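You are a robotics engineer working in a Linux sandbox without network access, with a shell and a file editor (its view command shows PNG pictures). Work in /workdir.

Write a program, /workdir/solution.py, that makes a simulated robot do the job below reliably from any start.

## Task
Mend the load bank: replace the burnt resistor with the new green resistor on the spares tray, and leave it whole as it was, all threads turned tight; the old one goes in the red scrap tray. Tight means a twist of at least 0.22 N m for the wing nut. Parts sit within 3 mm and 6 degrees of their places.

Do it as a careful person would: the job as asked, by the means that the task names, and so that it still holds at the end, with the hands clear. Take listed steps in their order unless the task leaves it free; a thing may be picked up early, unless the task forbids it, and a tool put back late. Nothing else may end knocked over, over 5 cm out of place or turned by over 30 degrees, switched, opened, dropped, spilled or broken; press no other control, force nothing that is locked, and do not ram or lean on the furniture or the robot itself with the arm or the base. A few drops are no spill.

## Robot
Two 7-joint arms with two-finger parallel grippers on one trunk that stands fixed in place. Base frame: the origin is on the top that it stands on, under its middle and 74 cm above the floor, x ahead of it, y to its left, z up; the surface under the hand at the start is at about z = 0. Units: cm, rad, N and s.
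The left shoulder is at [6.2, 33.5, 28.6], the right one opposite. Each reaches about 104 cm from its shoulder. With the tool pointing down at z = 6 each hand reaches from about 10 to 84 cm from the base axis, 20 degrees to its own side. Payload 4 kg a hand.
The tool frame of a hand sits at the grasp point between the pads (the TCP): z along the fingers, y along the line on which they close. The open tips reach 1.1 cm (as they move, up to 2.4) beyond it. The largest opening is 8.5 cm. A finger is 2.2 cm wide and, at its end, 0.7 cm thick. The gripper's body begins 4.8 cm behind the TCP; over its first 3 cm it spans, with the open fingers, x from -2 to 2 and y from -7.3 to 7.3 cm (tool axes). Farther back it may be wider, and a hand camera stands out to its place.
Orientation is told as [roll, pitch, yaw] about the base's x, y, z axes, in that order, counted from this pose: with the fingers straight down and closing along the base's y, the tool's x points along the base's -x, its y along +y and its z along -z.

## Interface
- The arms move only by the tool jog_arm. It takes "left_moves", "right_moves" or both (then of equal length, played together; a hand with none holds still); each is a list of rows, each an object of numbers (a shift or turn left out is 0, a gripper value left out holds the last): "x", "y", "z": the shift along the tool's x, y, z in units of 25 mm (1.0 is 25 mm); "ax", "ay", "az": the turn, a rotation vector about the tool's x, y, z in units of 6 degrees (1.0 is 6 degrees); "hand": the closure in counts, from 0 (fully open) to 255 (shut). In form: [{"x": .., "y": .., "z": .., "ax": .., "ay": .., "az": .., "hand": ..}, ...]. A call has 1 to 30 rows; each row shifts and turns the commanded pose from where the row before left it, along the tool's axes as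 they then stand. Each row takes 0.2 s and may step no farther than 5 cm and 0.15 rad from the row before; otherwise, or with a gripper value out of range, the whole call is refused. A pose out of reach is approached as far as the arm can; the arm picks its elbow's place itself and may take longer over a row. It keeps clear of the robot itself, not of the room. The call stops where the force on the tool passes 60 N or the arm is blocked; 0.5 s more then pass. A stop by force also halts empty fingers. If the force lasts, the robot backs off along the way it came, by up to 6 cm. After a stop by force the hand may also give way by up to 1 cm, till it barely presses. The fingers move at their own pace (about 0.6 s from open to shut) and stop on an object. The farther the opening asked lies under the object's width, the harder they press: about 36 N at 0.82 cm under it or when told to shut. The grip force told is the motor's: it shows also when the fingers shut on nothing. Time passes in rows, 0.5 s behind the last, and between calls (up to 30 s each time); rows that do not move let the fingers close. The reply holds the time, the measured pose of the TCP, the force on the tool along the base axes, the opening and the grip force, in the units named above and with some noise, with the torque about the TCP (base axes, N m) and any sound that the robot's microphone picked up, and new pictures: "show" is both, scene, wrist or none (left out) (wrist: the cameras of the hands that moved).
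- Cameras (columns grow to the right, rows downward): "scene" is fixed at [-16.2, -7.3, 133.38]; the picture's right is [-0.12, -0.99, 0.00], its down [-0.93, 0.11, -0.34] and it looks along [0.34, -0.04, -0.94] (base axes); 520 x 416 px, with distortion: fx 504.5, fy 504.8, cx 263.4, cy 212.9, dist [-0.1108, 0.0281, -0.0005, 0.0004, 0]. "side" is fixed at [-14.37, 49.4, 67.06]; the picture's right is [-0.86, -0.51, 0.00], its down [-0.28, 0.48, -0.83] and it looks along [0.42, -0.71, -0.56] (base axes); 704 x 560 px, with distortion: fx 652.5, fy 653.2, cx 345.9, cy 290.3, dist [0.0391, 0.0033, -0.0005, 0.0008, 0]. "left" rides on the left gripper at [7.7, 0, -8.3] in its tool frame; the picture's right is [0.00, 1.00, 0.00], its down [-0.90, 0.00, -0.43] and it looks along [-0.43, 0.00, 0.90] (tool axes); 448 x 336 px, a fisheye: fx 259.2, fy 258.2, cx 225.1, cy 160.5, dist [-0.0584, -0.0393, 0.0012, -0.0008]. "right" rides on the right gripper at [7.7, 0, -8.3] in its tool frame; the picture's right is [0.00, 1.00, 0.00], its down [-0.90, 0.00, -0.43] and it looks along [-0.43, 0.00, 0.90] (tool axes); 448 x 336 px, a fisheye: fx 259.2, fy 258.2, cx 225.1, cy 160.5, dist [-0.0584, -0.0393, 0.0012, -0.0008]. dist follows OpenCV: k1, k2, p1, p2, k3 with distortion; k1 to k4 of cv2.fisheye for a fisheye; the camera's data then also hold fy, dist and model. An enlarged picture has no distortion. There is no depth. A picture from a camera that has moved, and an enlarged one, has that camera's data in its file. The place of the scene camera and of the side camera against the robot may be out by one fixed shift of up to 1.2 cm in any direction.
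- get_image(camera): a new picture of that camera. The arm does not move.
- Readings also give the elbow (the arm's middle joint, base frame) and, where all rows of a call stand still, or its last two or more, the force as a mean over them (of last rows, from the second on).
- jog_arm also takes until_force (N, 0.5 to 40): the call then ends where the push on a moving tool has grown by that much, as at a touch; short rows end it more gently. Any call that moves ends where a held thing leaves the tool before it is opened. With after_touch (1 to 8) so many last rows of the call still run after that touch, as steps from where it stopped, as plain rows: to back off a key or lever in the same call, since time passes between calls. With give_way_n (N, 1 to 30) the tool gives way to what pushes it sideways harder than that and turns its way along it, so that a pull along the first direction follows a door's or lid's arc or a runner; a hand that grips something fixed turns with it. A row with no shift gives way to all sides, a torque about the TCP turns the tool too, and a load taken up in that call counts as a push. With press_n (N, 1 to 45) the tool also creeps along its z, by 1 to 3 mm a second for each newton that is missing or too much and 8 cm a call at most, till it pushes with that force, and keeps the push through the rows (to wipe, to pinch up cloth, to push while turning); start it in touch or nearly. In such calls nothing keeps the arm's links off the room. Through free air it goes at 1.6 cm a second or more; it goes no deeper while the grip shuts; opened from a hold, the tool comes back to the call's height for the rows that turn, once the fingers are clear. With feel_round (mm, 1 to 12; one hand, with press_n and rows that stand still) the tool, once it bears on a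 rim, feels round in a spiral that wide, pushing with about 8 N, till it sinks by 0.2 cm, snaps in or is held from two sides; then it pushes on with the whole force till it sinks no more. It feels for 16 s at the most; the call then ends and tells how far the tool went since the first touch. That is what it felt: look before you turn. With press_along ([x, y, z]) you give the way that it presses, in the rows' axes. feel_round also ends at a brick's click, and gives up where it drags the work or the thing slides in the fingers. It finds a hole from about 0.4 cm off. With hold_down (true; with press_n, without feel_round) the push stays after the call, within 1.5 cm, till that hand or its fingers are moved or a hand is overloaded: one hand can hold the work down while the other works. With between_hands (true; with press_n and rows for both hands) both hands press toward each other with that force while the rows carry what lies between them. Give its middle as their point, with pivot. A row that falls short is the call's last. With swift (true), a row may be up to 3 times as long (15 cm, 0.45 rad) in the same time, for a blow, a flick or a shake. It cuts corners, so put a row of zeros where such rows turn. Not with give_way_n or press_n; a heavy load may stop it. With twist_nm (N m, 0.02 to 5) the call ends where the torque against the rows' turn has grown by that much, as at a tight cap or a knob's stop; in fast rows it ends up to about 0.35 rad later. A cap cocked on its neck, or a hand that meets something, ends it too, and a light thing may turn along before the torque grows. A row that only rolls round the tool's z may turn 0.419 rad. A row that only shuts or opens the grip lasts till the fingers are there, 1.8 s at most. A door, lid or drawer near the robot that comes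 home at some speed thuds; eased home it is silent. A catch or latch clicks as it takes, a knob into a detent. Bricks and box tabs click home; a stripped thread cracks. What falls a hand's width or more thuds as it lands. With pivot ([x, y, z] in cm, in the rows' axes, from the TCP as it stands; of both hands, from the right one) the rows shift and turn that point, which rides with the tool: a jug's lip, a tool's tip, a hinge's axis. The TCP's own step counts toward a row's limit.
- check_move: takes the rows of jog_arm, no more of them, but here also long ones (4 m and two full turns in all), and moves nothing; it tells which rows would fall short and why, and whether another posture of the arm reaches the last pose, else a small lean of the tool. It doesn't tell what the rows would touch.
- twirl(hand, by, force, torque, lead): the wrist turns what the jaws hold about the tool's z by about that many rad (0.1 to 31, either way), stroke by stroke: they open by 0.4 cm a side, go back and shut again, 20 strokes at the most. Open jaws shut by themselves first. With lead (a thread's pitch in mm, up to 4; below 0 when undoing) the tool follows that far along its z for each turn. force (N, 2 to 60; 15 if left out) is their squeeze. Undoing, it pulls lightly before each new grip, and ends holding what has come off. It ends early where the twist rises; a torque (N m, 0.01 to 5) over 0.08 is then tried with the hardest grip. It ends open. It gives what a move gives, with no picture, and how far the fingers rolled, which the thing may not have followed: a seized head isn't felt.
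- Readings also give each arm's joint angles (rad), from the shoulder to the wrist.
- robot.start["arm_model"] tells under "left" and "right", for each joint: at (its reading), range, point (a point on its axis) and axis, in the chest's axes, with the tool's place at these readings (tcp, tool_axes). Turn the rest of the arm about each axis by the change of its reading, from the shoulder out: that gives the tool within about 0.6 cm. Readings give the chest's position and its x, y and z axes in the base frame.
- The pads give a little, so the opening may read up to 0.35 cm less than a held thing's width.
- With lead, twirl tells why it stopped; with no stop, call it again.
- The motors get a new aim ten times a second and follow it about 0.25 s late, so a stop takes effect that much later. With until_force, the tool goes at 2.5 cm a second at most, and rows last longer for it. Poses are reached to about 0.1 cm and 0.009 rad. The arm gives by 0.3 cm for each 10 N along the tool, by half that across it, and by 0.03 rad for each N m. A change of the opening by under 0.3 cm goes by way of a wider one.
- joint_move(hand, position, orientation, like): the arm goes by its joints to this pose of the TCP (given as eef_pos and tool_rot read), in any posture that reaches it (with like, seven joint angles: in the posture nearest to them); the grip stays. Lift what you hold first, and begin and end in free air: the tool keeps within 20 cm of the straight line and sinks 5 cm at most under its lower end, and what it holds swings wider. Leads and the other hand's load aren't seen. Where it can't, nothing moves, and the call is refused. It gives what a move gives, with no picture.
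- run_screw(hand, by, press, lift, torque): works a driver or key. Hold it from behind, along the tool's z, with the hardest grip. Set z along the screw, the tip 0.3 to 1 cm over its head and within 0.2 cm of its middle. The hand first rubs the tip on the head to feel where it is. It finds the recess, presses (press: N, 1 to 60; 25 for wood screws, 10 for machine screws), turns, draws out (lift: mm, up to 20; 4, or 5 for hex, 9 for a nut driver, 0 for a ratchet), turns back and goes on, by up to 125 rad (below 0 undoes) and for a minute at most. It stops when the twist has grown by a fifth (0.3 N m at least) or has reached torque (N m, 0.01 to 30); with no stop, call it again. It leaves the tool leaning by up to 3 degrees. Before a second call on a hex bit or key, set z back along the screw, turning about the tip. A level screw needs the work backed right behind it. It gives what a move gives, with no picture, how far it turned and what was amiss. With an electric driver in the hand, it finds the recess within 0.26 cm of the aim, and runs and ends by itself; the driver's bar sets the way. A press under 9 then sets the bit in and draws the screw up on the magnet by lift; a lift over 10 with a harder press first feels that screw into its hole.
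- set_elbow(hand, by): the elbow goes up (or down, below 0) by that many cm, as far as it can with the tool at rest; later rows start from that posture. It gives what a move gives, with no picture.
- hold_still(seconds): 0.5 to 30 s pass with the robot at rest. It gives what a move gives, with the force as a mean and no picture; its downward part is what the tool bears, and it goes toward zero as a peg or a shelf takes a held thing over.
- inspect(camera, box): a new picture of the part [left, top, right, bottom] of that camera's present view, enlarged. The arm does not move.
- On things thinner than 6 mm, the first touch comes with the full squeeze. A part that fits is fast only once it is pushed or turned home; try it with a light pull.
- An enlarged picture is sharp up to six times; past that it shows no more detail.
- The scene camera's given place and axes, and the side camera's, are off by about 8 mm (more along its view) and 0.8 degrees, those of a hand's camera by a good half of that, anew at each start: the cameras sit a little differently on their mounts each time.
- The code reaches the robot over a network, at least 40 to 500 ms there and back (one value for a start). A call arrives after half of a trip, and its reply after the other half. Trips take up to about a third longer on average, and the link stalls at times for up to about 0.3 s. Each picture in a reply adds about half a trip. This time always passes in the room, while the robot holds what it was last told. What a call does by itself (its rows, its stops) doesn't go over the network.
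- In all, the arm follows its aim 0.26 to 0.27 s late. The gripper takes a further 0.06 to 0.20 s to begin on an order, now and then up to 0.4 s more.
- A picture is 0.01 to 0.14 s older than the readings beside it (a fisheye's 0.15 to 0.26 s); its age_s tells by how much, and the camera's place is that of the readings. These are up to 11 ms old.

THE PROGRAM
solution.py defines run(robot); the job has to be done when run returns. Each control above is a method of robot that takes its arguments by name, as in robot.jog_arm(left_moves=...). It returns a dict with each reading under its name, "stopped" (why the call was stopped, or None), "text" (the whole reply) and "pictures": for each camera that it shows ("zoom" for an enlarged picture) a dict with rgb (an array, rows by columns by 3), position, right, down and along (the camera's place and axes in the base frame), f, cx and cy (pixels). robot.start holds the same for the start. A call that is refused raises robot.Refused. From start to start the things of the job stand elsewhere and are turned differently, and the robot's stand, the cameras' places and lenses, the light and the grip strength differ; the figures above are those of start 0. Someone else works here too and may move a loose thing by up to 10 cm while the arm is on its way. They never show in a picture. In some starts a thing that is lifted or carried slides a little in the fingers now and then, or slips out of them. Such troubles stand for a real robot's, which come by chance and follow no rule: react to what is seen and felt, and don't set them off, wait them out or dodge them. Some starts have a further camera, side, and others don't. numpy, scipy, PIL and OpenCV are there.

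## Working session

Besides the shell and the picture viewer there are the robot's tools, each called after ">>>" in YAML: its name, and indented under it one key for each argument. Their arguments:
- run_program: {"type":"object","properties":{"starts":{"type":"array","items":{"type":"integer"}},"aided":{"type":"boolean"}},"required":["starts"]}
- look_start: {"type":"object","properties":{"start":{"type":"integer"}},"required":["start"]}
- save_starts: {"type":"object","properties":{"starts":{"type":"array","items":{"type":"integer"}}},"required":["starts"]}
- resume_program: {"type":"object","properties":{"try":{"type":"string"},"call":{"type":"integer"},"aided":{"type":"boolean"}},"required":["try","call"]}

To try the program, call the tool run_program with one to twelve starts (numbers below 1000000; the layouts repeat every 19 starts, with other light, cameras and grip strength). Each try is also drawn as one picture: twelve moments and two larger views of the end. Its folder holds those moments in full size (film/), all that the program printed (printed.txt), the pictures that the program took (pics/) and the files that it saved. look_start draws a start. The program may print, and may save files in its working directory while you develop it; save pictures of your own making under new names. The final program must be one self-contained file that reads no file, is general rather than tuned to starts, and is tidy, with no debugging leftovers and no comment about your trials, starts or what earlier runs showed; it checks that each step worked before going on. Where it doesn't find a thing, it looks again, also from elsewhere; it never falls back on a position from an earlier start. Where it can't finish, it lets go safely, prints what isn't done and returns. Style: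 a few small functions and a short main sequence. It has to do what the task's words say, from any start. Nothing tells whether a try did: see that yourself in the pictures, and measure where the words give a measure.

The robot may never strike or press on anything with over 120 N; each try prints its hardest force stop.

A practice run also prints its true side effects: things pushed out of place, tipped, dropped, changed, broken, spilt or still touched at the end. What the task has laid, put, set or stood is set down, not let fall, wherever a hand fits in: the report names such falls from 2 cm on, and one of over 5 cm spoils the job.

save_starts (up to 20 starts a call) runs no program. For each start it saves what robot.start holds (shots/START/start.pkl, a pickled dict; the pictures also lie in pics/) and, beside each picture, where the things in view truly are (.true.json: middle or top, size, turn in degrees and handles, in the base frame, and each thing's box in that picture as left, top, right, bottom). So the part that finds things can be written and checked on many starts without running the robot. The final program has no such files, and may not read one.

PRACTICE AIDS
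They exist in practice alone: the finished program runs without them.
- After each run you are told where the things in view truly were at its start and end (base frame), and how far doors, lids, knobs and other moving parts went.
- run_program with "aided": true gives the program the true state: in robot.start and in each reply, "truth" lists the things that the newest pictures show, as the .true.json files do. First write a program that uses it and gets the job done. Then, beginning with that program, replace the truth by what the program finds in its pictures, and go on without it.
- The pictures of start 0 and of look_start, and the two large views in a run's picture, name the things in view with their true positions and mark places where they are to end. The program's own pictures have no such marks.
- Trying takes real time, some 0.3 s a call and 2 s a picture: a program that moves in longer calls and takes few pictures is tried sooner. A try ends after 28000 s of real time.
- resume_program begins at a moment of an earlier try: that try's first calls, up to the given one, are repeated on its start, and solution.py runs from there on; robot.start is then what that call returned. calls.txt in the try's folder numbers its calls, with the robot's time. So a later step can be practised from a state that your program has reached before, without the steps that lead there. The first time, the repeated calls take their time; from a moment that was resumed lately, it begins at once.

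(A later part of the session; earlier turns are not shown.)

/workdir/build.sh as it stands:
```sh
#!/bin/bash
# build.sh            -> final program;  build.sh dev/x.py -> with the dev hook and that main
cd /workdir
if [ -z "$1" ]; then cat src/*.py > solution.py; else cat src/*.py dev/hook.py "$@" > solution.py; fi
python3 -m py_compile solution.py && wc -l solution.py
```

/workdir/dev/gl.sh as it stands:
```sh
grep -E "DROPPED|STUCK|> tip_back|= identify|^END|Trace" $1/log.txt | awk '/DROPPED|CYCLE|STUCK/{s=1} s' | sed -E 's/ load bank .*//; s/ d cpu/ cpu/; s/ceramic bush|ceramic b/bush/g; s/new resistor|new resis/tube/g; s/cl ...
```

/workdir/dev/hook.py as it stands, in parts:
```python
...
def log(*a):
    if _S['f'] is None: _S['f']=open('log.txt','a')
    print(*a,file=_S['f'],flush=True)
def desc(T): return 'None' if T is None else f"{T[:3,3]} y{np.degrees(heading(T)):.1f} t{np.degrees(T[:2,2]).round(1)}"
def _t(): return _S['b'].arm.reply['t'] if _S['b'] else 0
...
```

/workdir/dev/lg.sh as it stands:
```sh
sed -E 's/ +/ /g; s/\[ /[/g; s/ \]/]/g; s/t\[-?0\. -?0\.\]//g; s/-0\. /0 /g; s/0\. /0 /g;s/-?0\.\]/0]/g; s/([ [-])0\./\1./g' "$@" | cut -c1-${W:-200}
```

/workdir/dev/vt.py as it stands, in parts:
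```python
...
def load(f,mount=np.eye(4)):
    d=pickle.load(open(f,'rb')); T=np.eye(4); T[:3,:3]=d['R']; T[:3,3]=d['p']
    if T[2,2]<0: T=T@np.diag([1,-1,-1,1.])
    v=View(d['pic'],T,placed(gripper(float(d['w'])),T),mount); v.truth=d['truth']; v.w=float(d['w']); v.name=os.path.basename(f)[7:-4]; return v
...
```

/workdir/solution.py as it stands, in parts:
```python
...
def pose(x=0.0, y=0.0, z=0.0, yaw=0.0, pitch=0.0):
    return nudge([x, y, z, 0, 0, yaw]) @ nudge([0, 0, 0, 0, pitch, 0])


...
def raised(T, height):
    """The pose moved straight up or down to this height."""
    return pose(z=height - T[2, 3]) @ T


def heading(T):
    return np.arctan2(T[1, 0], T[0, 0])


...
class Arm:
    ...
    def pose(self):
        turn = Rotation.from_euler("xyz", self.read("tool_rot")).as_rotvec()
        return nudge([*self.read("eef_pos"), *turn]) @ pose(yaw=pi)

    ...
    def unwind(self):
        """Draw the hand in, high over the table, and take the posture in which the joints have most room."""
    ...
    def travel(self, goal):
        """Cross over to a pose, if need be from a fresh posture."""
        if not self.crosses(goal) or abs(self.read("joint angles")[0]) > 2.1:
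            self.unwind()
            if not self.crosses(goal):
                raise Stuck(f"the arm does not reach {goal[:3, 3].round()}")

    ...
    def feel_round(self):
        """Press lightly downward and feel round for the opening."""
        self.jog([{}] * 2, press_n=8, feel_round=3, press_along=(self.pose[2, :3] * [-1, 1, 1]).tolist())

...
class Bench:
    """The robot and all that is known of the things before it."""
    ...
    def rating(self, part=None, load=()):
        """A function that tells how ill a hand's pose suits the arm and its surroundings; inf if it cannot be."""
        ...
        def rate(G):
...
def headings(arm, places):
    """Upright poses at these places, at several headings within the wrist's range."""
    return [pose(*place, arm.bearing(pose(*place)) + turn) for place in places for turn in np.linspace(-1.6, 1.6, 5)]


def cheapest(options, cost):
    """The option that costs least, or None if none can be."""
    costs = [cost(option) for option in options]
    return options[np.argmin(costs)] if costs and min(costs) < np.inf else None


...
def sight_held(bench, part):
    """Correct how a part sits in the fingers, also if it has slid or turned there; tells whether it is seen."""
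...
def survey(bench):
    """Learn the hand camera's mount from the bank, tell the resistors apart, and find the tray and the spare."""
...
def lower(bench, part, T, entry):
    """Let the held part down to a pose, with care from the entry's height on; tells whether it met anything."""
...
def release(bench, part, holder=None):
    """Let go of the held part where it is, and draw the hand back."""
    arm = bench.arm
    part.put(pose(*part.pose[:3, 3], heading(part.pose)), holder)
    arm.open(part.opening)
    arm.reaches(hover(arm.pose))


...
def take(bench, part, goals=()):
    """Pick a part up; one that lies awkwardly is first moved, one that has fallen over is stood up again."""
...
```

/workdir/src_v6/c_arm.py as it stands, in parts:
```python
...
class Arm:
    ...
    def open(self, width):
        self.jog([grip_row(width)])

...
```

View /workdir/view/a.png

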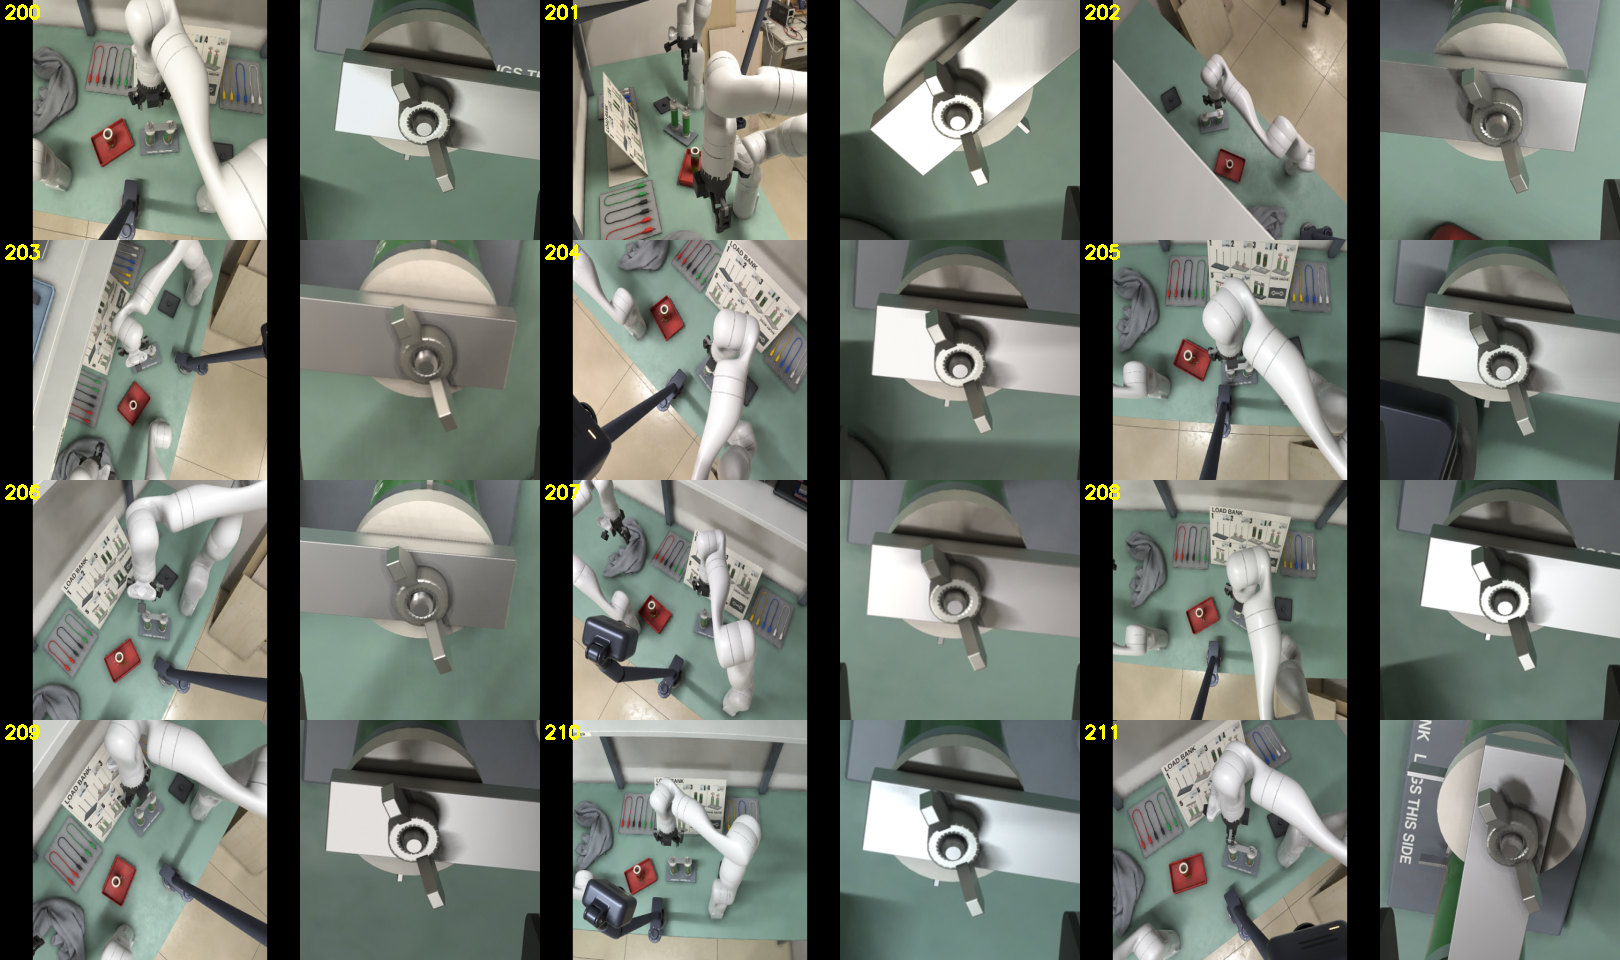

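```bash
cd /workdir && cat > dev/seq.py <<'E'
import sys,glob,json,cv2,numpy as np
# seq.py run from to : montage of a try's own pictures by call order
d=sys.argv[1]; fs=sorted([f for f in glob.glob(d+'/pics/*.png')],key=lambda f:int(f.split('/')[-1].split('_')[0]))
if len(sys.argv)==2:
    print(' '.join(f.split('/')[-1][:-4].replace('_zoom','').replace('_right','R').replace('_scene','S').replace('_side','s') for f in fs)); sys.exit()
a,b=map(int,sys.argv[2:4]); ims=[]
for f in fs:
    n=int(f.split('/')[-1].split('_')[0])
    if a<=n<=b:
        im=cv2.resize(cv2.imread(f),(250,220),interpolation=cv2.INTER_AREA); cv2.putText(im,str(n),(4,18),0,0.6,(0,255,255),2); ims.append(im)
while len(ims)%6: ims.append(ims[0]*0)
cv2.imwrite('view/'+(sys.argv[4] if len(sys.argv)>4 else 'a')+'.png',np.vstack([np.hstack(ims[i:i+6]) for i in range(0,len(ims),6)]))
E
for s in 200 203 210 211; do echo == $s; python3 dev/seq.py runs/025_start$s; done; sed -n '/screw_on wing nut/,/find_dropped/p' runs/024_start141/log.txt | tail -22 | W=170 bash dev/lg.sh
```

```text
== 200
000S 000_left 000R 000s 001S 002s 013 016 017R 019 021R 023 024R 027 028R 030 032R 034 035R 036S 037s 041R 042R 046 049 050R 054 055 096 097 104R 105 112 115 116 156 157 163R 164 171 175 182R 183 191 194 201R 202 208 212 219R 220 229 232R 236 244 245 252 256 267 268 276 279 288 289 296 299 309 310 317 318 347 348 383 392 393 402 403 437 438 507 508
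== 203
000S 000_left 000R 000s 001S 002s 013 016 017R 019 020R 023 024R 026 027R 030 031R 033 034R 035S 036s 040R 041R 044 046 047R 051 052 092 093 099R 100 109 113 114 152 153 160R 161 170 173 180R 181 190 193 200R 201 208 211 218R 219 229 232R 235 247 249 253 262 263 270 273 284 285 292 295 304 305 311 314 323 324 330 331 364 365 403 417 418 426 427 460 461 485 486 531 532
== 210
000S 000_left 000R 000s 001S 002s 015 018 019R 021 022R 025 026R 028 029R 032 033R 035 036R 037S 038s 042R 043R 047 050 051R 056 057 103 104 111R 112 122 125 126 169 170 176R 177 185 189 195R 196 207 210 218R 219 229 232 241R 242 249 252R 262 272 273 282 285 299 301 304 313 314 321 324 335 336 344 347 356 357 364 365 398 399 426 436 437 445 446 478 479 532 533
== 211
000S 000_left 000R 000s 001S 002s 015 018 019R 021 022R 025 026R 028 029R 032 033R 035 036R 037S 038s 042R 043R 047 050 051R 057 058 099 100 110R 111 120 128 129 166 167 173R 174 180 183 192R 193 201 205 212R 213 221 225 234R 235 246 249R 254 264 265 275 278 288 289 299 304 316 318 321R 323 325 328 339R 340 350 352 355 366R 367 379 382 385 396 399 401 403R 405 407 411 421R 422 431 435 446 447 454 457 468 469 476 477 513 514 533 534 577 591 592 599 600 629 630 654 655
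 1470.8 unwound [1.03 -.02 .04 1.81 0 1.35 .01] [22.18 -7.78 32.97] y57.2 t[.1 -.1]
 1473.0 rjog8 [20.33 -3.5 22.94] y8.3 t[0 .2] F=[.1 -.1 .4] Mz=0.01 w=4.58 
 fit v92 recognise n38 seen .76 d [.02 -.01 0] y0.5 
 fit v92 recognise n38 seen .75 d [-.04 .23 0] y3.0 
1473.0 = examine load bank -> True form 0 at [20.85 -7.55 0] y-81.3  d [.02 -.01 0] y0.5  cpu 1.3
 fit v93 recognise n5 seen .86 d [-.03 .01 .01] y-2.9 
 fit v93 recognise n5 seen .41 d [.15 -.04 -.08] y4.3 
1473.0 = sight_seated wing nut -> True form 0 at [20.22 -3.39 15.5] y31.6  d [0 0 0] y23.0  local [-4.2 0 15.5] y112.9  cpu .9
 1478.1 rjog10 {'until_force': 4.0} [20.2 -3.31 18.14] y31.4 t[-.1 .3] F=[-.1 .7 .4] Mz=0.03 w=4.58 
 1480.2 settle 2.1s miss [.03 -.04 -.02] F=[0 .5 -.8]
 1481.6 rjog2 [20.26 -3.45 18.08] y31.3 t[.3 .1] F=[1.5 -2.6 4.7] Mz=0.08 w=1.4 
 1482.4 rjog1 [20.27 -3.44 18.07] y25.9 t[.1 .2] F=[2.9 -2.4 4.6] Mz=0.11 w=1.4 
 1484.9 rjog1 [20.24 -3.45 18.04] y9.1  F=[2.5 -2.2 4.1] Mz=0.3 w=1.28 
 1485.7 rjog1 [20.24 -3.45 18.04] y4.4 t[-.1 0] F=[.8 -3.6 6.2] Mz=0.74 w=1.38 
 twist .410 wound -59.9
 1491.8 rjog1 [20.2 -3.4 18.03] y3.5 t[-.1 0] F=[-.1 .2 .1] Mz=0.03 w=4.67 
 1493.0 rjog3 [20.19 -3.36 22.83] y3.0 t[-.1 -.1] F=[-.9 -.5 .4] Mz=-.01 w=4.67 
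 true tighten wing nut [20.2, -3.4, 16.4] y27.0 t0 load bank [20.8, -7.6, 8.4] y-82.0 t0
1493.0 > withdraw 
 1494.0 rjog1 [20.2 -3.36 22.73] y3.0 t[-.1 -.1] F=[-.7 -.2 .6] Mz=0.01 w=5.84 
 1498.7 rjog3 {'until_force': 15} [20.3 -3.39 33.23] y3.0 t[-.2 -.1] F=[-.2 0 .8] Mz=0.0 w=5.84 
END 1498.7 real 2970 cpu 359
```

```bash
cd /workdir && python3 dev/seq.py runs/025_start203 235 273 a && python3 dev/seq.py runs/025_start210 282 324 b && python3 dev/seq.py runs/025_start211 304 435 c && python3 -c "
import cv2,numpy as np
cv2.imwrite('view/a.png',np.vstack([cv2.imread(f'view/{k}.png') for k in 'abc']))"; grep -n -B8 -A12 "slipped" runs/024_start141/log.txt | W=170 bash dev/lg.sh | head -30
```

```text
485- fit v58 recognise n5 seen .67 d [.24 -.01 0] y0.4 
486-711.3 = examine wing nut -> True form 0 at [34. -12.06 0] y82.7  d [.01 -.04 0] y0.4  cpu 1.0
487- 721.9 rjog41 {'until_force': 4.0} [33.9 -11.96 2.51] y82.9 t[-.2 .1] F=[.5 -.7 .1] Mz=-.02 w=4.59 
488- 723.0 settle 1.1s miss [.01 .04 -.06] F=[.1 -.4 -.6]
489- 724.2 rjog1 [34.03 -12.03 2.53] y82.6 t[.1 0] F=[0 -.1 .3] Mz=0.02 w=1.4 
490- true grasp wing nut [34.0, -12.1, .9] y82.0 t1 load bank [20.8, -7.6, 8.4] y-82.0 t0
491-724.2 > lift wing nut
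492- 725.8 rjog5 {'until_force': 7} [34.02 -11.94 5.09] y82.6  F=[-.5 -.3 -.2] Mz=0.02 w=0.41 
493:725.8 STUCK in lift wing nut: the part slipped out of the fingers wing nut [31.7, -11.4, .6] y75.0 t120 load bank [20.8, -7.6, 8.4] y-82.0 t0
494-725.8 > recover wing nut
495- 727.2 rjog1 [34. -12.04 5.07] y82.6  F=[-1. .4 .5] Mz=-.01 w=4.57 
496- 735.7 rjog36 {'until_force': 15} [33.97 -11.98 23.1] y82.6  F=[-.8 .6 .4] Mz=0.03 w=4.58 
497-735.7 > find_dropped wing nut
498-735.7 > seek wing nut
499- 739.0 rjog4 [34.14 -12.04 32.96] y82.6  F=[-.7 .1 .1] Mz=-.03 w=4.58 
500- 741.0 rjog7 [33.83 -12. 33.06] y36.8 t[.1 -.1] F=[-.3 -.1 .7] Mz=0.01 w=4.56 
501- 745.5 rjog8 [27.94 -12.13 33.] y89.7 t[-.3 0] F=[-.3 -.1 -.7] Mz=0.01 w=4.56 
502- fit v60 recognise n5 seen .31 d [-.06 0 0] y5.7 
503- fit v60 recognise n5 seen .28 d [.33 -.1 0] y-4.9 
504- fit v60 likeness n5 seen .32 d [-.12 .17 -.89] y-3.7 t[4.3 -4.6]
505- fit v60 recognise n5 seen .27 d [.04 -.19 0] y2.3 
```

View /workdir/view/a.png

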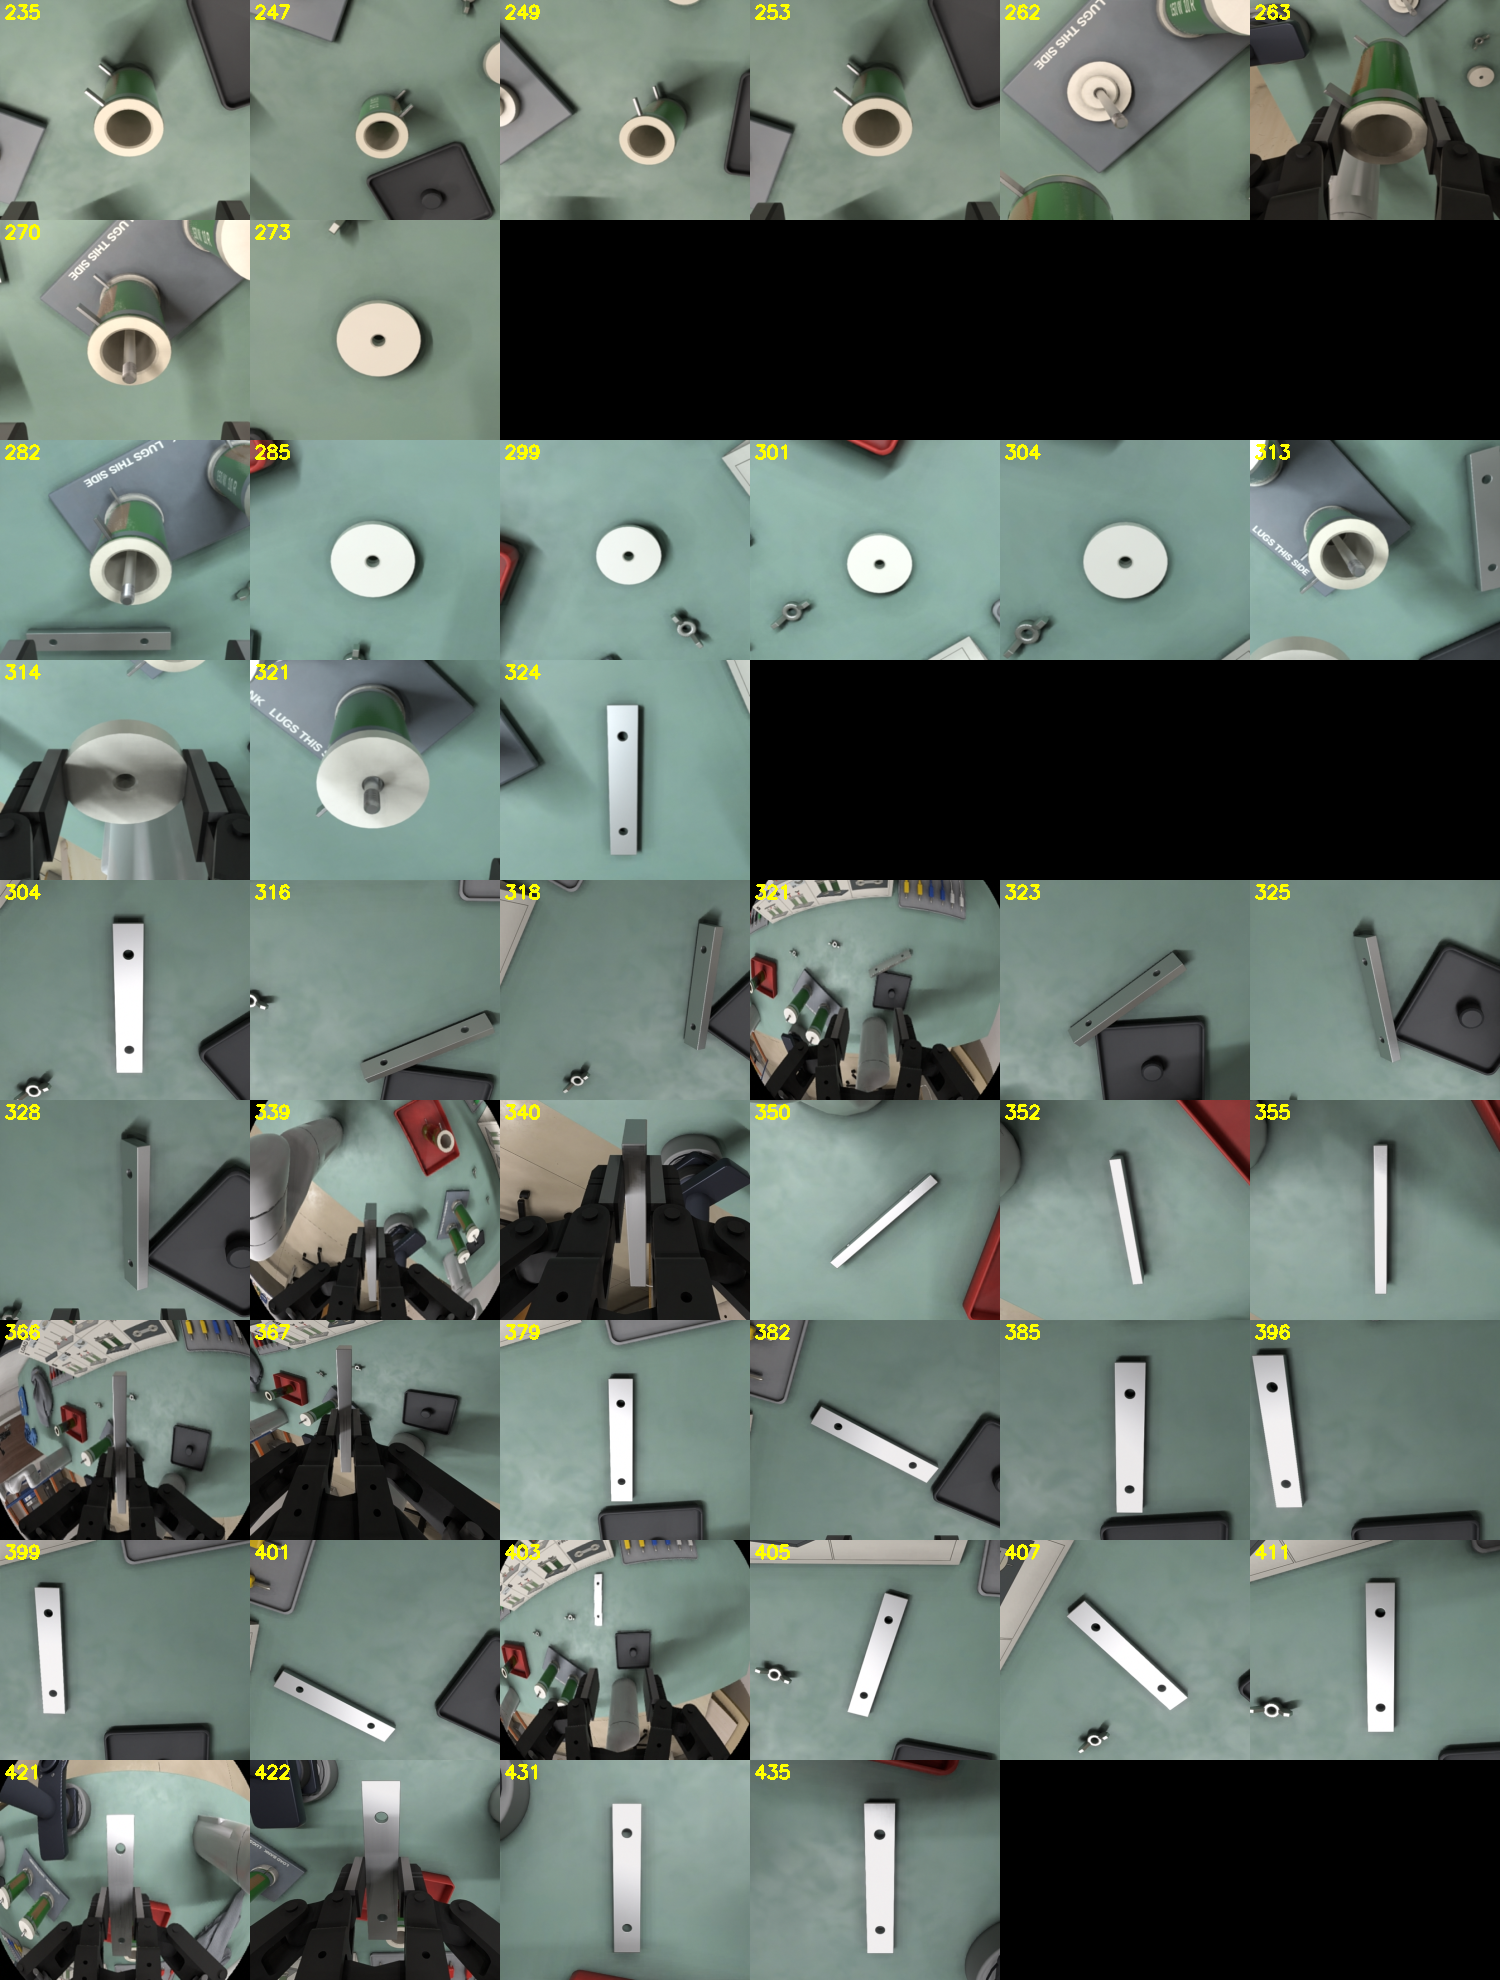

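```bash
cd /workdir && ls shots | tr '\n' ' '; python3 - <<'E'
import json,glob
seen={}
for f in glob.glob('shots/*/pics/*.true.json')+glob.glob('shots/*/*.true.json'):
    s=int(f.split('/')[1]); d=json.load(open(f)); d=d if isinstance(d,list) else d.get('things',d.get('truth',[]))
    for t in d:
        if t['name']=='spares tray' or (t['name']=='green resistor' and t['centre'][2]<7.5): seen.setdefault(s%19,{})[t['name']]=t
for k in sorted(seen): print(k,{n:t['centre'] for n,t in seen[k].items()})
print(seen[2].get('spares tray'))
E
cat dev/slips.py
```

```text
0 1 10 11 12 13 14 15 16 17 18 19 2 20 21 22 23 24 25 26 27 28 29 3 30 31 32 33 34 35 36 37 38 4 5 6 7 8 9 0 {'green resistor': [12.4, -42.9, 5.5]}
1 {'green resistor': [35.0, -48.5, 5.5]}
2 {'green resistor': [24.8, -50.1, 5.5]}
3 {'green resistor': [25.3, -40.1, 5.5], 'spares tray': [24.5, -30.0, 1.1]}
4 {'green resistor': [26.0, -49.3, 5.5]}
5 {'green resistor': [28.5, -23.9, 5.5]}
6 {'green resistor': [36.1, -39.4, 5.5]}
7 {'green resistor': [24.6, -28.5, 5.5]}
8 {'green resistor': [25.3, -38.8, 5.5]}
9 {'green resistor': [37.6, -26.6, 5.5]}
10 {'green resistor': [27.3, -31.0, 5.5]}
11 {'green resistor': [12.9, -41.7, 5.5]}
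12 {'green resistor': [64.4, -74.8, 5.5]}
13 {'green resistor': [20.4, -12.4, 5.5]}
14 {'green resistor': [26.8, -17.2, 5.5]}
15 {'green resistor': [31.2, -10.6, 5.5]}
16 {'green resistor': [36.6, -32.6, 5.5]}
17 {'green resistor': [18.7, -7.7, 5.5]}
18 {'green resistor': [30.8, -32.1, 5.5]}
None
import os, resource
_rng=np.random.default_rng(int(os.getcwd().split('start')[-1])); _at=sorted(_rng.integers(0,800,3).tolist()); _cnt=[0]
def _truth(bench,part):
    name=part.name.replace('new','green'); R=bench.robot.get_image(camera='scene')['truth']+bench.robot.get_image(camera='right')['truth']
    return list({str(t['centre']):(t['centre'],t['yaw'],t['tilt']) for t in R if t['name']==name and norm(np.subtract(t['centre'][:2],bench.arm.pose[:2,3]))<25 and t['centre'][2]<17 and not (part is bench.bush and t['centre'][2] in (2.2,13.6))}.values())
_jog1=Arm.jog
def _j2(a,rows,**o):
    b=_S['b']; part=b.held() if a.hold and a is b.arm else None
    if part and _at and not part.tip and 'hand' not in rows[0] and abs(rows[0].get('x',0))+abs(rows[0].get('y',0))+abs(rows[0].get('z',0))>.02:
        k=max(_at[0]-_cnt[0],0); _cnt[0]+=len(rows)
        if k<len(rows)-2:
            _at.pop(0)
            if k:
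                stopped=_jog1(a,rows[:k],**o)
                if stopped: _at.insert(0,_cnt[0]+10); return stopped
            hold,a.hold=a.hold,0; desc0=desc(part.pose)
            a.reply=b.robot.jog_arm(right_moves=[dict(rows[k],**grip_row(hold+1.2)),rows[k+1],{},{}]); a.reply=b.robot.jog_arm(right_moves=[grip_row(part.width-1)]); a.hold=hold
            b.robot.hold_still(seconds=2); log('DROPPED',part.name,desc0,_truth(b,part),'w',a.read('grip_width'))
            if a.read('grip_width')>hold-.5: log('DROPPED but held again')
            return _jog1(a,[{}]) or _jog1(a,rows[k+2:],**o)
    return _jog1(a,rows,**o)
Arm.jog=_j2
_run1=run
def run(robot):
    log('START',_at); _run1(robot); log('CYCLE rows',_cnt,_at,'MEM',resource.getrusage(0).ru_maxrss//1024)
```

```bash
cd /workdir && cp solution.py final_v6.py && cat > dev/ontray.py <<'E'
import os
_TRAYS={3:(24.5,-30.0),4:(18.5,-38.2),6:(22.4,-35.0),9:(20.1,-33.3),14:(24.7,-29.6)}
_run1=run
def run(robot):
    b=Bench(robot); survey(b); a=b.arm; p=b.spare
    xy=_TRAYS[int(os.getcwd().split('start')[-1])%19]
    take(b,p); grip=inv(p.local); rate=b.rating(p)
    T=cheapest([T@pose(yaw=-heading(grip)) for T in headings(a,[[*xy,0.4]])],lambda T: rate(T@grip))
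    a.travel(raised(T@grip,p.carry)); sight_held(b,p)
    met=lower(b,p,T,2.3)
    if p.pose[2,3]>1: a.feel_round()
    log('PLACED',met,desc(p.pose)); release(b,p); a.unwind()
    log('TRUTH',[(t['name'],t['centre'],t.get('size'),t.get('tilt')) for t in robot.get_image(camera='scene')['truth']+robot.get_image(camera='right')['truth'] if t['name'] in('spares tray','green resistor')])
    last=a.reply; init=Bench.__init__
    def again(self,robot): init(self,robot); self.arm.reply=self.idle.reply=last
    Bench.__init__=again
    inst=install
    def stop(bench,part):
        if part is bench.bush: raise KeyboardInterrupt
        inst(bench,part)
    stop.__name__='install'; globals()['install']=stop
    try: _run1(robot)
    except KeyboardInterrupt: log('END',_t()); print('probe over',_t())
E
./build.sh dev/ontray.py
```

```text
1486 solution.py
```

>>> run_program:
  starts: [155,158,161,166]
  aided: true

```text
start 155: the program ran to its end; ended at 779 s after 307 calls; force stops 0; side effects: none; picture: runs/026_start155/film.png
truly, at the start (base frame, cm): load bank base middle [31.2, -13.8, 8.4], turned -35.0 degrees; ceramic bush middle [27.8, -11.4, 2.2], turned -35.0 degrees; green resistor middle [27.4, -11.9, 7.9], turned -35.0 degrees; ceramic bush middle [27.8, -11.4, 13.6], turned -35.0 degrees; ceramic bush middle [34.6, -16.2, 2.2], turned -35.0 degrees; green resistor middle [25.4, -40.1, 5.5], turned -42.0 degrees; ceramic bush middle [34.6, -16.2, 13.6], turned -35.0 degrees; clamp bar middle [31.2, -13.8, 15.0], turned -35.0 degrees; wing nut middle [27.8, -11.4, 16.4], turned -35.0 degrees; wing nut middle [34.6, -16.2, 16.4], turned -35.0 degrees; burnt resistor middle [34.2, -16.8, 7.9], turned -35.0 degrees; red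 scrap tray inside top [21.6, 24.3, 0.5], turned -74.0 degrees; load bank leaflet middle [53.0, -6.0, 13.3], turned -90.0 degrees; green banana plug middle [47.2, 19.6, 1.2], turned -90.0 degrees; green banana plug middle [47.2, 23.6, 1.2], turned -90.0 degrees; green patch lead middle [57.7, 21.6, 0.8]
truly, at the end (base frame, cm): 
scrap: the part slipped out of the fingers
probe over 778.8

start 158: the program crashed; ended at 135 s after 51 calls; force stops 0; side effects: bank resistor1 is still touched; picture: runs/026_start158/film.png
truly, at the start (base frame, cm): load bank base middle [23.9, -12.3, 8.4], turned -68.0 degrees; ceramic bush middle [22.4, -8.4, 2.2], turned -68.0 degrees; green resistor middle [21.7, -8.7, 7.9], turned -68.0 degrees; ceramic bush middle [22.4, -8.4, 13.6], turned -68.0 degrees; ceramic bush middle [25.5, -16.2, 2.2], turned -68.0 degrees; green resistor middle [36.1, -39.4, 5.5], turned 75.0 degrees; ceramic bush middle [25.5, -16.2, 13.6], turned -68.0 degrees; clamp bar middle [23.9, -12.3, 15.0], turned -68.0 degrees; wing nut middle [22.4, -8.4, 16.4], turned -68.0 degrees; wing nut middle [25.5, -16.2, 16.4], turned -68.0 degrees; burnt resistor middle [24.8, -16.5, 7.9], turned -68.0 degrees; red scrap tray inside top [18.5, 14.9, 0.5], turned -91.0 degrees; load bank leaflet middle [53.0, -11.0, 13.3], turned -90.0 degrees; green banana plug middle [47.2, 14.6, 1.2], turned -90.0 degrees; green patch lead middle [57.7, 16.6, 0.8]; green banana plug middle [47.2, 18.6, 1.2], turned -90.0 degrees
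truly, at the end (base frame, cm): load bank base middle [23.9, -12.3, 8.4], turned -68.0 degrees; ceramic bush middle [22.4, -8.4, 2.2], turned -68.0 degrees; green resistor middle [21.7, -8.7, 7.9], turned -68.0 degrees; ceramic bush middle [22.4, -8.4, 13.6], turned -68.0 degrees; ceramic bush middle [25.5, -16.2, 2.2], turned -68.0 degrees; green resistor middle [36.1, -39.3, 8.1], turned 75.0 degrees; ceramic bush middle [25.5, -16.2, 13.6], turned -68.0 degrees; clamp bar middle [23.9, -12.3, 15.0], turned -68.0 degrees; wing nut middle [22.4, -8.4, 16.4], turned -68.0 degrees; wing nut middle [25.5, -16.2, 16.4], turned -68.0 degrees; burnt resistor middle [24.8, -16.5, 7.9], turned -68.0 degrees; red scrap tray inside top [18.5, 14.9, 0.5], turned -91.0 degrees; yellow banana plug middle [47.2, -40.6, 1.2], turned -90.0 degrees; yellow banana plug middle [47.2, -36.6, 1.2], turned -90.0 degrees; blue banana plug middle [47.2, -44.2, 1.2], turned -90.0 degrees; spares tray middle [22.4, -35.0, 1.1], turned -101.0 degrees
Traceback (most recent call last):
  File "solution.py", line 1472, in run
    a.travel(raised(T@grip,p.carry)); sight_held(b,p)
                    ~^~~~~
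ValueError: matmul: Input operand 0 does not have enough dimensions (has 0, gufunc core with signature (n?,k),(k,m?)->(n?,m?) requires 1)

start 161: the program crashed; ended at 121 s after 47 calls; force stops 0; side effects: bank resistor1 is still touched; picture: runs/026_start161/film.png
truly, at the start (base frame, cm): load bank base middle [22.7, -11.1, 8.4], turned -29.0 degrees; ceramic bush middle [19.1, -9.0, 2.2], turned -29.0 degrees; green resistor middle [18.7, -9.6, 7.9], turned -29.0 degrees; ceramic bush middle [19.1, -9.0, 13.6], turned -29.0 degrees; ceramic bush middle [26.4, -13.1, 2.2], turned -29.0 degrees; green resistor middle [37.6, -26.6, 5.5], turned -44.0 degrees; ceramic bush middle [26.4, -13.1, 13.6], turned -29.0 degrees; clamp bar middle [22.7, -11.1, 15.0], turned -29.0 degrees; wing nut middle [19.1, -9.0, 16.4], turned -29.0 degrees; wing nut middle [26.4, -13.1, 16.4], turned -29.0 degrees; burnt resistor middle [26.0, -13.7, 7.9], turned -29.0 degrees; red scrap tray inside top [23.6, 16.7, 0.5], turned -99.0 degrees; load bank leaflet middle [53.0, -11.0, 13.3], turned -90.0 degrees; green banana plug middle [47.2, 14.6, 1.2], turned -90.0 degrees; green banana plug middle [47.2, 18.6, 1.2], turned -90.0 degrees; black banana plug middle [47.2, 22.2, 1.2], turned -90.0 degrees
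truly, at the end (base frame, cm): load bank base middle [22.7, -11.1, 8.4], turned -29.0 degrees; ceramic bush middle [19.1, -9.0, 2.2], turned -29.0 degrees; green resistor middle [18.7, -9.6, 7.9], turned -29.0 degrees; ceramic bush middle [19.1, -9.0, 13.6], turned -29.0 degrees; ceramic bush middle [26.4, -13.1, 2.2], turned -29.0 degrees; green resistor middle [37.8, -26.7, 8.1], turned -44.0 degrees; ceramic bush middle [26.4, -13.1, 13.6], turned -29.0 degrees; clamp bar middle [22.7, -11.1, 15.0], turned -29.0 degrees; wing nut middle [19.1, -9.0, 16.4], turned -29.0 degrees; wing nut middle [26.4, -13.1, 16.4], turned -29.0 degrees; burnt resistor middle [26.0, -13.7, 7.9], turned -29.0 degrees; red scrap tray inside top [23.6, 16.7, 0.5], turned -99.0 degrees; yellow banana plug middle [47.2, -36.6, 1.2], turned -90.0 degrees; yellow banana plug middle [47.2, -40.6, 1.2], turned -90.0 degrees; load bank leaflet middle [53.0, -11.0, 13.3], turned -90.0 degrees; spares tray middle [20.1, -33.3, 1.1], turned -69.0 degrees
Traceback (most recent call last):
  File "solution.py", line 1472, in run
    a.travel(raised(T@grip,p.carry)); sight_held(b,p)
                    ~^~~~~
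ValueError: matmul: Input operand 0 does not have enough dimensions (has 0, gufunc core with signature (n?,k),(k,m?)->(n?,m?) requires 1)

start 166: the program crashed; ended at 146 s after 48 calls; force stops 0; side effects: bank resistor1 is still touched; picture: runs/026_start166/film.png
truly, at the start (base frame, cm): load bank base middle [16.3, -12.8, 8.4], turned -95.0 degrees; ceramic bush middle [16.7, -8.6, 2.2], turned -95.0 degrees; green resistor middle [16.0, -8.6, 7.9], turned -95.0 degrees; ceramic bush middle [16.7, -8.6, 13.6], turned -95.0 degrees; ceramic bush middle [16.0, -17.0, 2.2], turned -95.0 degrees; green resistor middle [26.8, -17.2, 5.5], turned -7.0 degrees; ceramic bush middle [16.0, -17.0, 13.6], turned -95.0 degrees; clamp bar middle [16.3, -12.8, 15.0], turned -95.0 degrees; wing nut middle [16.7, -8.6, 16.4], turned -95.0 degrees; wing nut middle [16.0, -17.0, 16.4], turned -95.0 degrees; burnt resistor middle [15.3, -16.9, 7.9], turned -95.0 degrees; red scrap tray inside top [19.9, 23.8, 0.5], turned -105.0 degrees; load bank leaflet middle [53.0, -6.0, 13.3], turned -90.0 degrees; white banana plug middle [47.2, -46.8, 1.2], turned -90.0 degrees; blue banana plug middle [47.2, -43.2, 1.2], turned -90.0 degrees; white banana plug middle [47.2, -50.8, 1.2], turned -90.0 degrees
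truly, at the end (base frame, cm): load bank base middle [16.3, -12.8, 8.4], turned -95.0 degrees; ceramic bush middle [16.7, -8.6, 2.2], turned -95.0 degrees; green resistor middle [16.0, -8.6, 7.9], turned -95.0 degrees; ceramic bush middle [16.7, -8.6, 13.6], turned -95.0 degrees; ceramic bush middle [16.0, -17.0, 2.2], turned -95.0 degrees; green resistor middle [26.8, -17.1, 8.1], turned -7.0 degrees; ceramic bush middle [16.0, -17.0, 13.6], turned -95.0 degrees; clamp bar middle [16.3, -12.8, 15.0], turned -95.0 degrees; wing nut middle [16.7, -8.6, 16.4], turned -95.0 degrees; wing nut middle [16.0, -17.0, 16.4], turned -95.0 degrees; burnt resistor middle [15.3, -16.9, 7.9], turned -95.0 degrees; red scrap tray inside top [19.9, 23.8, 0.5], turned -105.0 degrees; spares tray middle [24.7, -29.6, 1.1], turned -90.0 degrees; load bank leaflet middle [53.0, -6.0, 13.3], turned -90.0 degrees; yellow banana plug middle [47.2, -31.6, 1.2], turned -90.0 degrees; yellow banana plug middle [47.2, -35.6, 1.2], turned -90.0 degrees
Traceback (most recent call last):
  File "solution.py", line 1472, in run
    a.travel(raised(T@grip,p.carry)); sight_held(b,p)
                    ~^~~~~
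ValueError: matmul: Input operand 0 does not have enough dimensions (has 0, gufunc core with signature (n?,k),(k,m?)->(n?,m?) requires 1)
```

```bash
cd /workdir && ./build.sh && cmp solution.py final_v6.py && grep -E "PLACED|TRUTH" runs/026_start155/log.txt | W=400 bash dev/lg.sh; sed -n '/TRUTH/,$p' runs/026_start155/log.txt | grep -E "new resistor|STUCK|burnt resistor ->|^END" | grep -v choose_grip | W=190 bash dev/lg.sh | head -60; sed -n '/> install new/,$p' runs/026_start155/log.txt | grep -E "fit v|jog|FR" | W=150 bash dev/lg.sh | head -40
```

```text
1379 solution.py
PLACED True [24.47 -30.14 .55] y-78.9 t[.2 .2]
TRUTH [('green resistor', [27.4, -11.9, 7.9], [4.0, 5.4, 11.0], 0), ('green resistor', [24.8, -30.7, 6.0], [4.0, 5.4, 11.0], 0), ('spares tray', [24.6, -30.0, 1.1], [11.0, 11.0, 2.1], 0), ('green resistor', [27.4, -11.9, 7.9], [4.0, 5.4, 11.0], 0), ('green resistor', [24.8, -30.7, 6.0], [4.0, 5.4, 11.0], 0), ('spares tray', [24.6, -30.0, 1.1], [11.0, 11.0, 2.1], 0)]
227.9 > seek new resistor
253.1 = identify new resistor -> False cpu 20.3
278.1 = identify new resistor -> True form 0 at [24.58 -29.99 .68] y-76.6 t[.1 .1] d cpu 20.4
278.1 = seek new resistor -> None form 0 at [24.58 -29.99 .68] y-76.6 t[.1 .1] d cpu 56.6
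650.7 STUCK in lift burnt resistor: the part slipped out of the fingers 
653.5 = sight_seated burnt resistor -> False form 0 at [34.53 -16.13 2.4] y-111.5  d [0 0 0] y13.7  local [4.2 0 2.4] y-76.3  cpu 3.7
667.8 = identify burnt resistor -> True form 0 at [35.02 -15.97 3.08] y-126.6 t[2.7 1.5] d cpu 15.6
667.8 = seek burnt resistor -> None form 0 at [35.02 -15.97 3.08] y-126.6 t[2.7 1.5] d [.42 .17 1.93] y-126.6 t[2.7 1.5] cpu 15.6
683.0 = examine burnt resistor -> True form 0 at [35.03 -16.02 3.09] y-124.3 t[2.6 1.6] d [.04 .04 0] y2.3 t[0 -.1] cpu 3.3
704.8 = sight_held burnt resistor -> True form 0 at [21.41 24.69 19.25] y-152.3 t[.2 -.1] d [.1 -.07 .03] y-1.6 t[0 .2] local [-.02 .15 -10.9] y132.8 t[-.1 -.3] cpu .4
719.1 = lower burnt resistor -> True form 0 at [21.66 24.76 .59] y-150.8 t[.2 -.1] d [-.3 .14 -18.66] y1.5  local [-.02 .15 -10.9] y132.8 t[-.1 -.3] cpu .0
721.5 = examine burnt resistor -> True form 0 at [21.74 24.83 .5] y-148.4  d [-.1 -.02 0] y2.4  cpu 4.2
728.9 > install new resistor
728.9 > grasp new resistor
736.2 = examine new resistor -> True form 0 at [24.7 -30 .69] y-78.8 t[.1 .1] d [.03 .11 0] y-2.2  cpu 4.1
750.9 > lift new resistor
752.7 > mount new resistor
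756.9 = sight_held new resistor -> True form 0 at [36.27 -11.44 18.52] y-124.0 t[-.2 -.1] d [-.02 -.17 -.63] y0.9 t[0 .2] local [1.46 -.03 -11.41] y-45.1 t[-7.9 0] cpu 4.2
776.3 = lower new resistor -> True form 0 at [34.57 -16.21 2.45] y-125.4 t[-.1 -.1] d [-.15 -.03 -15.08] y-.0 t[.4 0] local [1.46 -.03 -11.41] y-45.1 t[-7.9 0] cpu .0
776.3 > release new resistor
778.8 = sight_seated new resistor -> True form 0 at [34.57 -16.17 2.4] y-125.8  d [0 0 0] y-.4  local [4.2 0 2.4] y-90.4  cpu 3.3
END 778.8
 730.0 rjog1 [21.7 24.6 33.08] y75.1 t[-.2 -.1] F=[.8 .1 .3] Mz=0.01 w=5.87 
 733.4 rjog11 [28.59 -13.72 33.02] y40.7 t[0 .2] F=[.3 .4 .4] Mz=-.01 w=5.87 
 736.2 rjog11 [25.91 -30.77 23.06] y-31.1 t[7. -4.1] F=[.6 -1.1 -.9] Mz=0.01 w=5.87 
 fit v73 recognise n2 seen .84 d [.01 .03 0] y0.0 
 fit v73 recognise n2 seen .85 d [-.12 -.18 0] y0.0 
 fit v73 recognise n2 seen .71 d [0 0 0] y0.2 
 745.8 rjog24 {'until_force': 4.0} [24.74 -29.92 11.34] y-32.6 t[7. -4.2] F=[-.1 .3 1.] Mz=0.0 w=5.87 
 750.9 rjog1 [24.72 -30.05 11.56] y-33.1 t[7. -4.3] F=[.1 -.3 0] Mz=0.03 w=3.86 
 752.7 rjog6 {'until_force': 7} [24.72 -30.1 13.95] y-33.1 t[7. -4.3] F=[0 .2 -1.8] Mz=0.02 w=3.86 
 754.5 rjog6 [24.52 -30.02 30.09] y-33.1 t[7. -4.3] F=[1.1 .4 -1.] Mz=0.03 w=3.86 
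 756.9 rjog7 [36.28 -11.58 30.03] y-79.1 t[1.3 -7.8] F=[.1 -.3 -2.2] Mz=-.02 w=3.86 
 fit v74 recognise n18 seen .59 d [-.01 -.04 0] y-.2 
 fit v74 recognise n18 seen .47 d [.01 -.02 0] y-.1 
 fit v75 sight_held n4 seen .52 d [-.07 -.12 -.03] y2.8 t[-.8 .2]
 fit v75 sight_held n4 seen .78 d [-.01 -.08 -.64] y0.9 t[.2 .3]
 fit v75 sight_held n4 seen .45 d [-.41 -.07 -.84] y-4.5 t[8.9 -.4]
 fit v75 sight_held n4 seen .49 d [-.14 -.02 -.94] y-7.0 t[-3.7 -.1]
 fit v75 sight_held n4 seen .41 d [1.27 .32 .5] y0.5 t[-1.7 -1.7]
 fit v75 sight_held n4 seen .29 d [.02 -.06 -.57] y-9.2 t[.8 -.9]
 fit v75 sight_held n4 seen .67 d [-.02 -.06 .13] y0.1 t[.8 .5]
 fit v75 sight_held n4 seen .27 d [-.47 .05 -.47] y-9.6 t[3.1 .9]
 fit v75 sight_held n4 seen .48 d [-.32 -.02 -.15] y-4.0 t[-3.4 .3]
 fit v75 sight_held n4 seen .18 d [-.4 -.03 -.56] y0.2 t[14.2 .8]
 fit v75 sight_held n4 seen .29 d [-.33 -.05 -.11] y-3.8 t[-2.5 -.2]
 fit v75 sight_held n4 seen .48 d [-.22 -.11 -.08] y-2.3 t[.9 .3]
 fit v75 sight_held n4 seen .48 d [.11 -.07 .06] y-6.5 t[10.7 -.7]
 fit v75 sight_held n4 seen .43 d [-.22 -.04 -.12] y-6.1 t[-2.5 -.1]
 fit v75 sight_held n4 seen .18 d [-.21 -.08 .06] y4.9 t[14. .2]
 fit v75 sight_held n4 seen .29 d [-.62 -.04 -.5] y-7.2 t[-4.6 1.1]
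 763.4 rjog3 [34.63 -16.4 29.04] y-80.6 t[1.4 -7.6] F=[-.5 .9 -2.3] Mz=0.0 w=3.86 
 769.6 rjog28 {'until_force': 4.0} [34.53 -16.11 15.18] y-80.5 t[1.1 -7.9] F=[-.4 .4 -1.1] Mz=-.01 w=3.86 
 776.3 rjog15 {'until_force': 4.0} [34.6 -16.36 13.96] y-80.6 t[1.2 -7.9] F=[0 -.6 -2.6] Mz=-.01 w=3.86 stopped in row 11 (right hand): the force on t
 777.5 rjog1 [34.61 -16.35 13.97] y-80.6 t[1.2 -7.9] F=[.6 -.6 0] Mz=0.0 w=5.85 
 778.8 rjog4 [34.78 -17.51 22.98] y-80.6 t[1.2 -7.9] F=[.4 .1 .3] Mz=-.01 w=5.85 
 fit v76 recognise n2 seen .75 d [.06 .05 .1] y0.0 
 fit v76 recognise n2 seen .76 d [-.16 .09 .11] y0.0 
 fit v76 recognise n2 seen .84 d [0 0 0] y-.2 
```

```bash
cd /workdir && for f in runs/*/log.txt; do awk -v F=$f '/DROPPED/{d=NR} /> lift/{l=$1} /jog/{p=q; q=$0} /STUCK.*slipped/{ if(NR-d>8||!d) {print F, "lift at",l; print "   ",p; print "   ",q; print "   ",$0}}' $f; done | sed -E 's/ load bank .*//; s/the part slipped out of the fingers//; s/F=\[[^]]*\]//; s/Mz=[^ ]* //' | W=150 bash dev/lg.sh | head -70; ls -d runs/*/log.txt | wc -l
```

```text
runs/017_start58/log.txt lift at 248.3
 255.7 rjog4 [34.09 -12.1 21.9] y82.7 t[.3 .1] w=1.39 
 259.3 rjog38 {'until_force': 4.0} [34.03 -11.99 18.44] y82.3 t[.4 .1] w=0.28 stopped in row 9 (right hand): the held thing left the tool; the command
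 259.3 STUCK in lower wing nut: wing nut [22.8, -7.5, 16.4] y-90.0 t0
runs/022_start102/log.txt lift at 1469.2
 1469.2 rjog1 [37.63 4.46 2.85] y157.7 t[-.2 .1] w=4.38 
 1471.0 rjog5 {'until_force': 7} [37.73 4.52 5.29] y157.7 t[-.2 .1] w=3.44 
 1471.0 STUCK in lift ceramic bush: ceramic b [37.5, 4.3, .9] y-42.0 t180
runs/022_start102/log.txt lift at 1935.7
 1935.7 rjog1 [8.63 11.93 2.66] y73.1 t[-.3 -.2] w=1.42 
 1937.6 rjog6 {'until_force': 7} [8.67 11.89 5.19] y73.1 t[-.3 0] w=0.43 
 1937.6 STUCK in lift wing nut: wing nut [10.7, 11.0, .7] y-89.0 t90
runs/023_start116/log.txt lift at 452.9
 452.9 rjog1 [16.27 -12.51 17.12] y44.5 t[-.1 .2] w=2.21 
 454.9 rjog10 {'until_force': 7} [16.31 -12.63 19.92] y44.5 t[-.1 .2] w=1.19 stopped in row 8 (right hand): the held thing left the tool; the commande
 454.9 STUCK in lift clamp bar: clamp bar [16.3, -12.6, 15.0] y-135.0 t0
runs/024_start141/log.txt lift at 724.2
 724.2 rjog1 [34.03 -12.03 2.53] y82.6 t[.1 0] w=1.4 
 725.8 rjog5 {'until_force': 7} [34.02 -11.94 5.09] y82.6  w=0.41 
 725.8 STUCK in lift wing nut: wing nut [31.7, -11.4, .6] y75.0 t120
runs/026_start155/log.txt lift at 646.8
 646.8 rjog1 [34.54 -16.18 13.16] y100.7 t[.2 -.1] w=3.9 
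 650.7 rjog34 {'until_force': 7} [34.62 -16.21 20.85] y100.7 t[.3 -.1] w=2.95 stopped in row 17 (right hand): the held thing left the tool; the comman
 650.7 STUCK in lift burnt resistor: 
78
```

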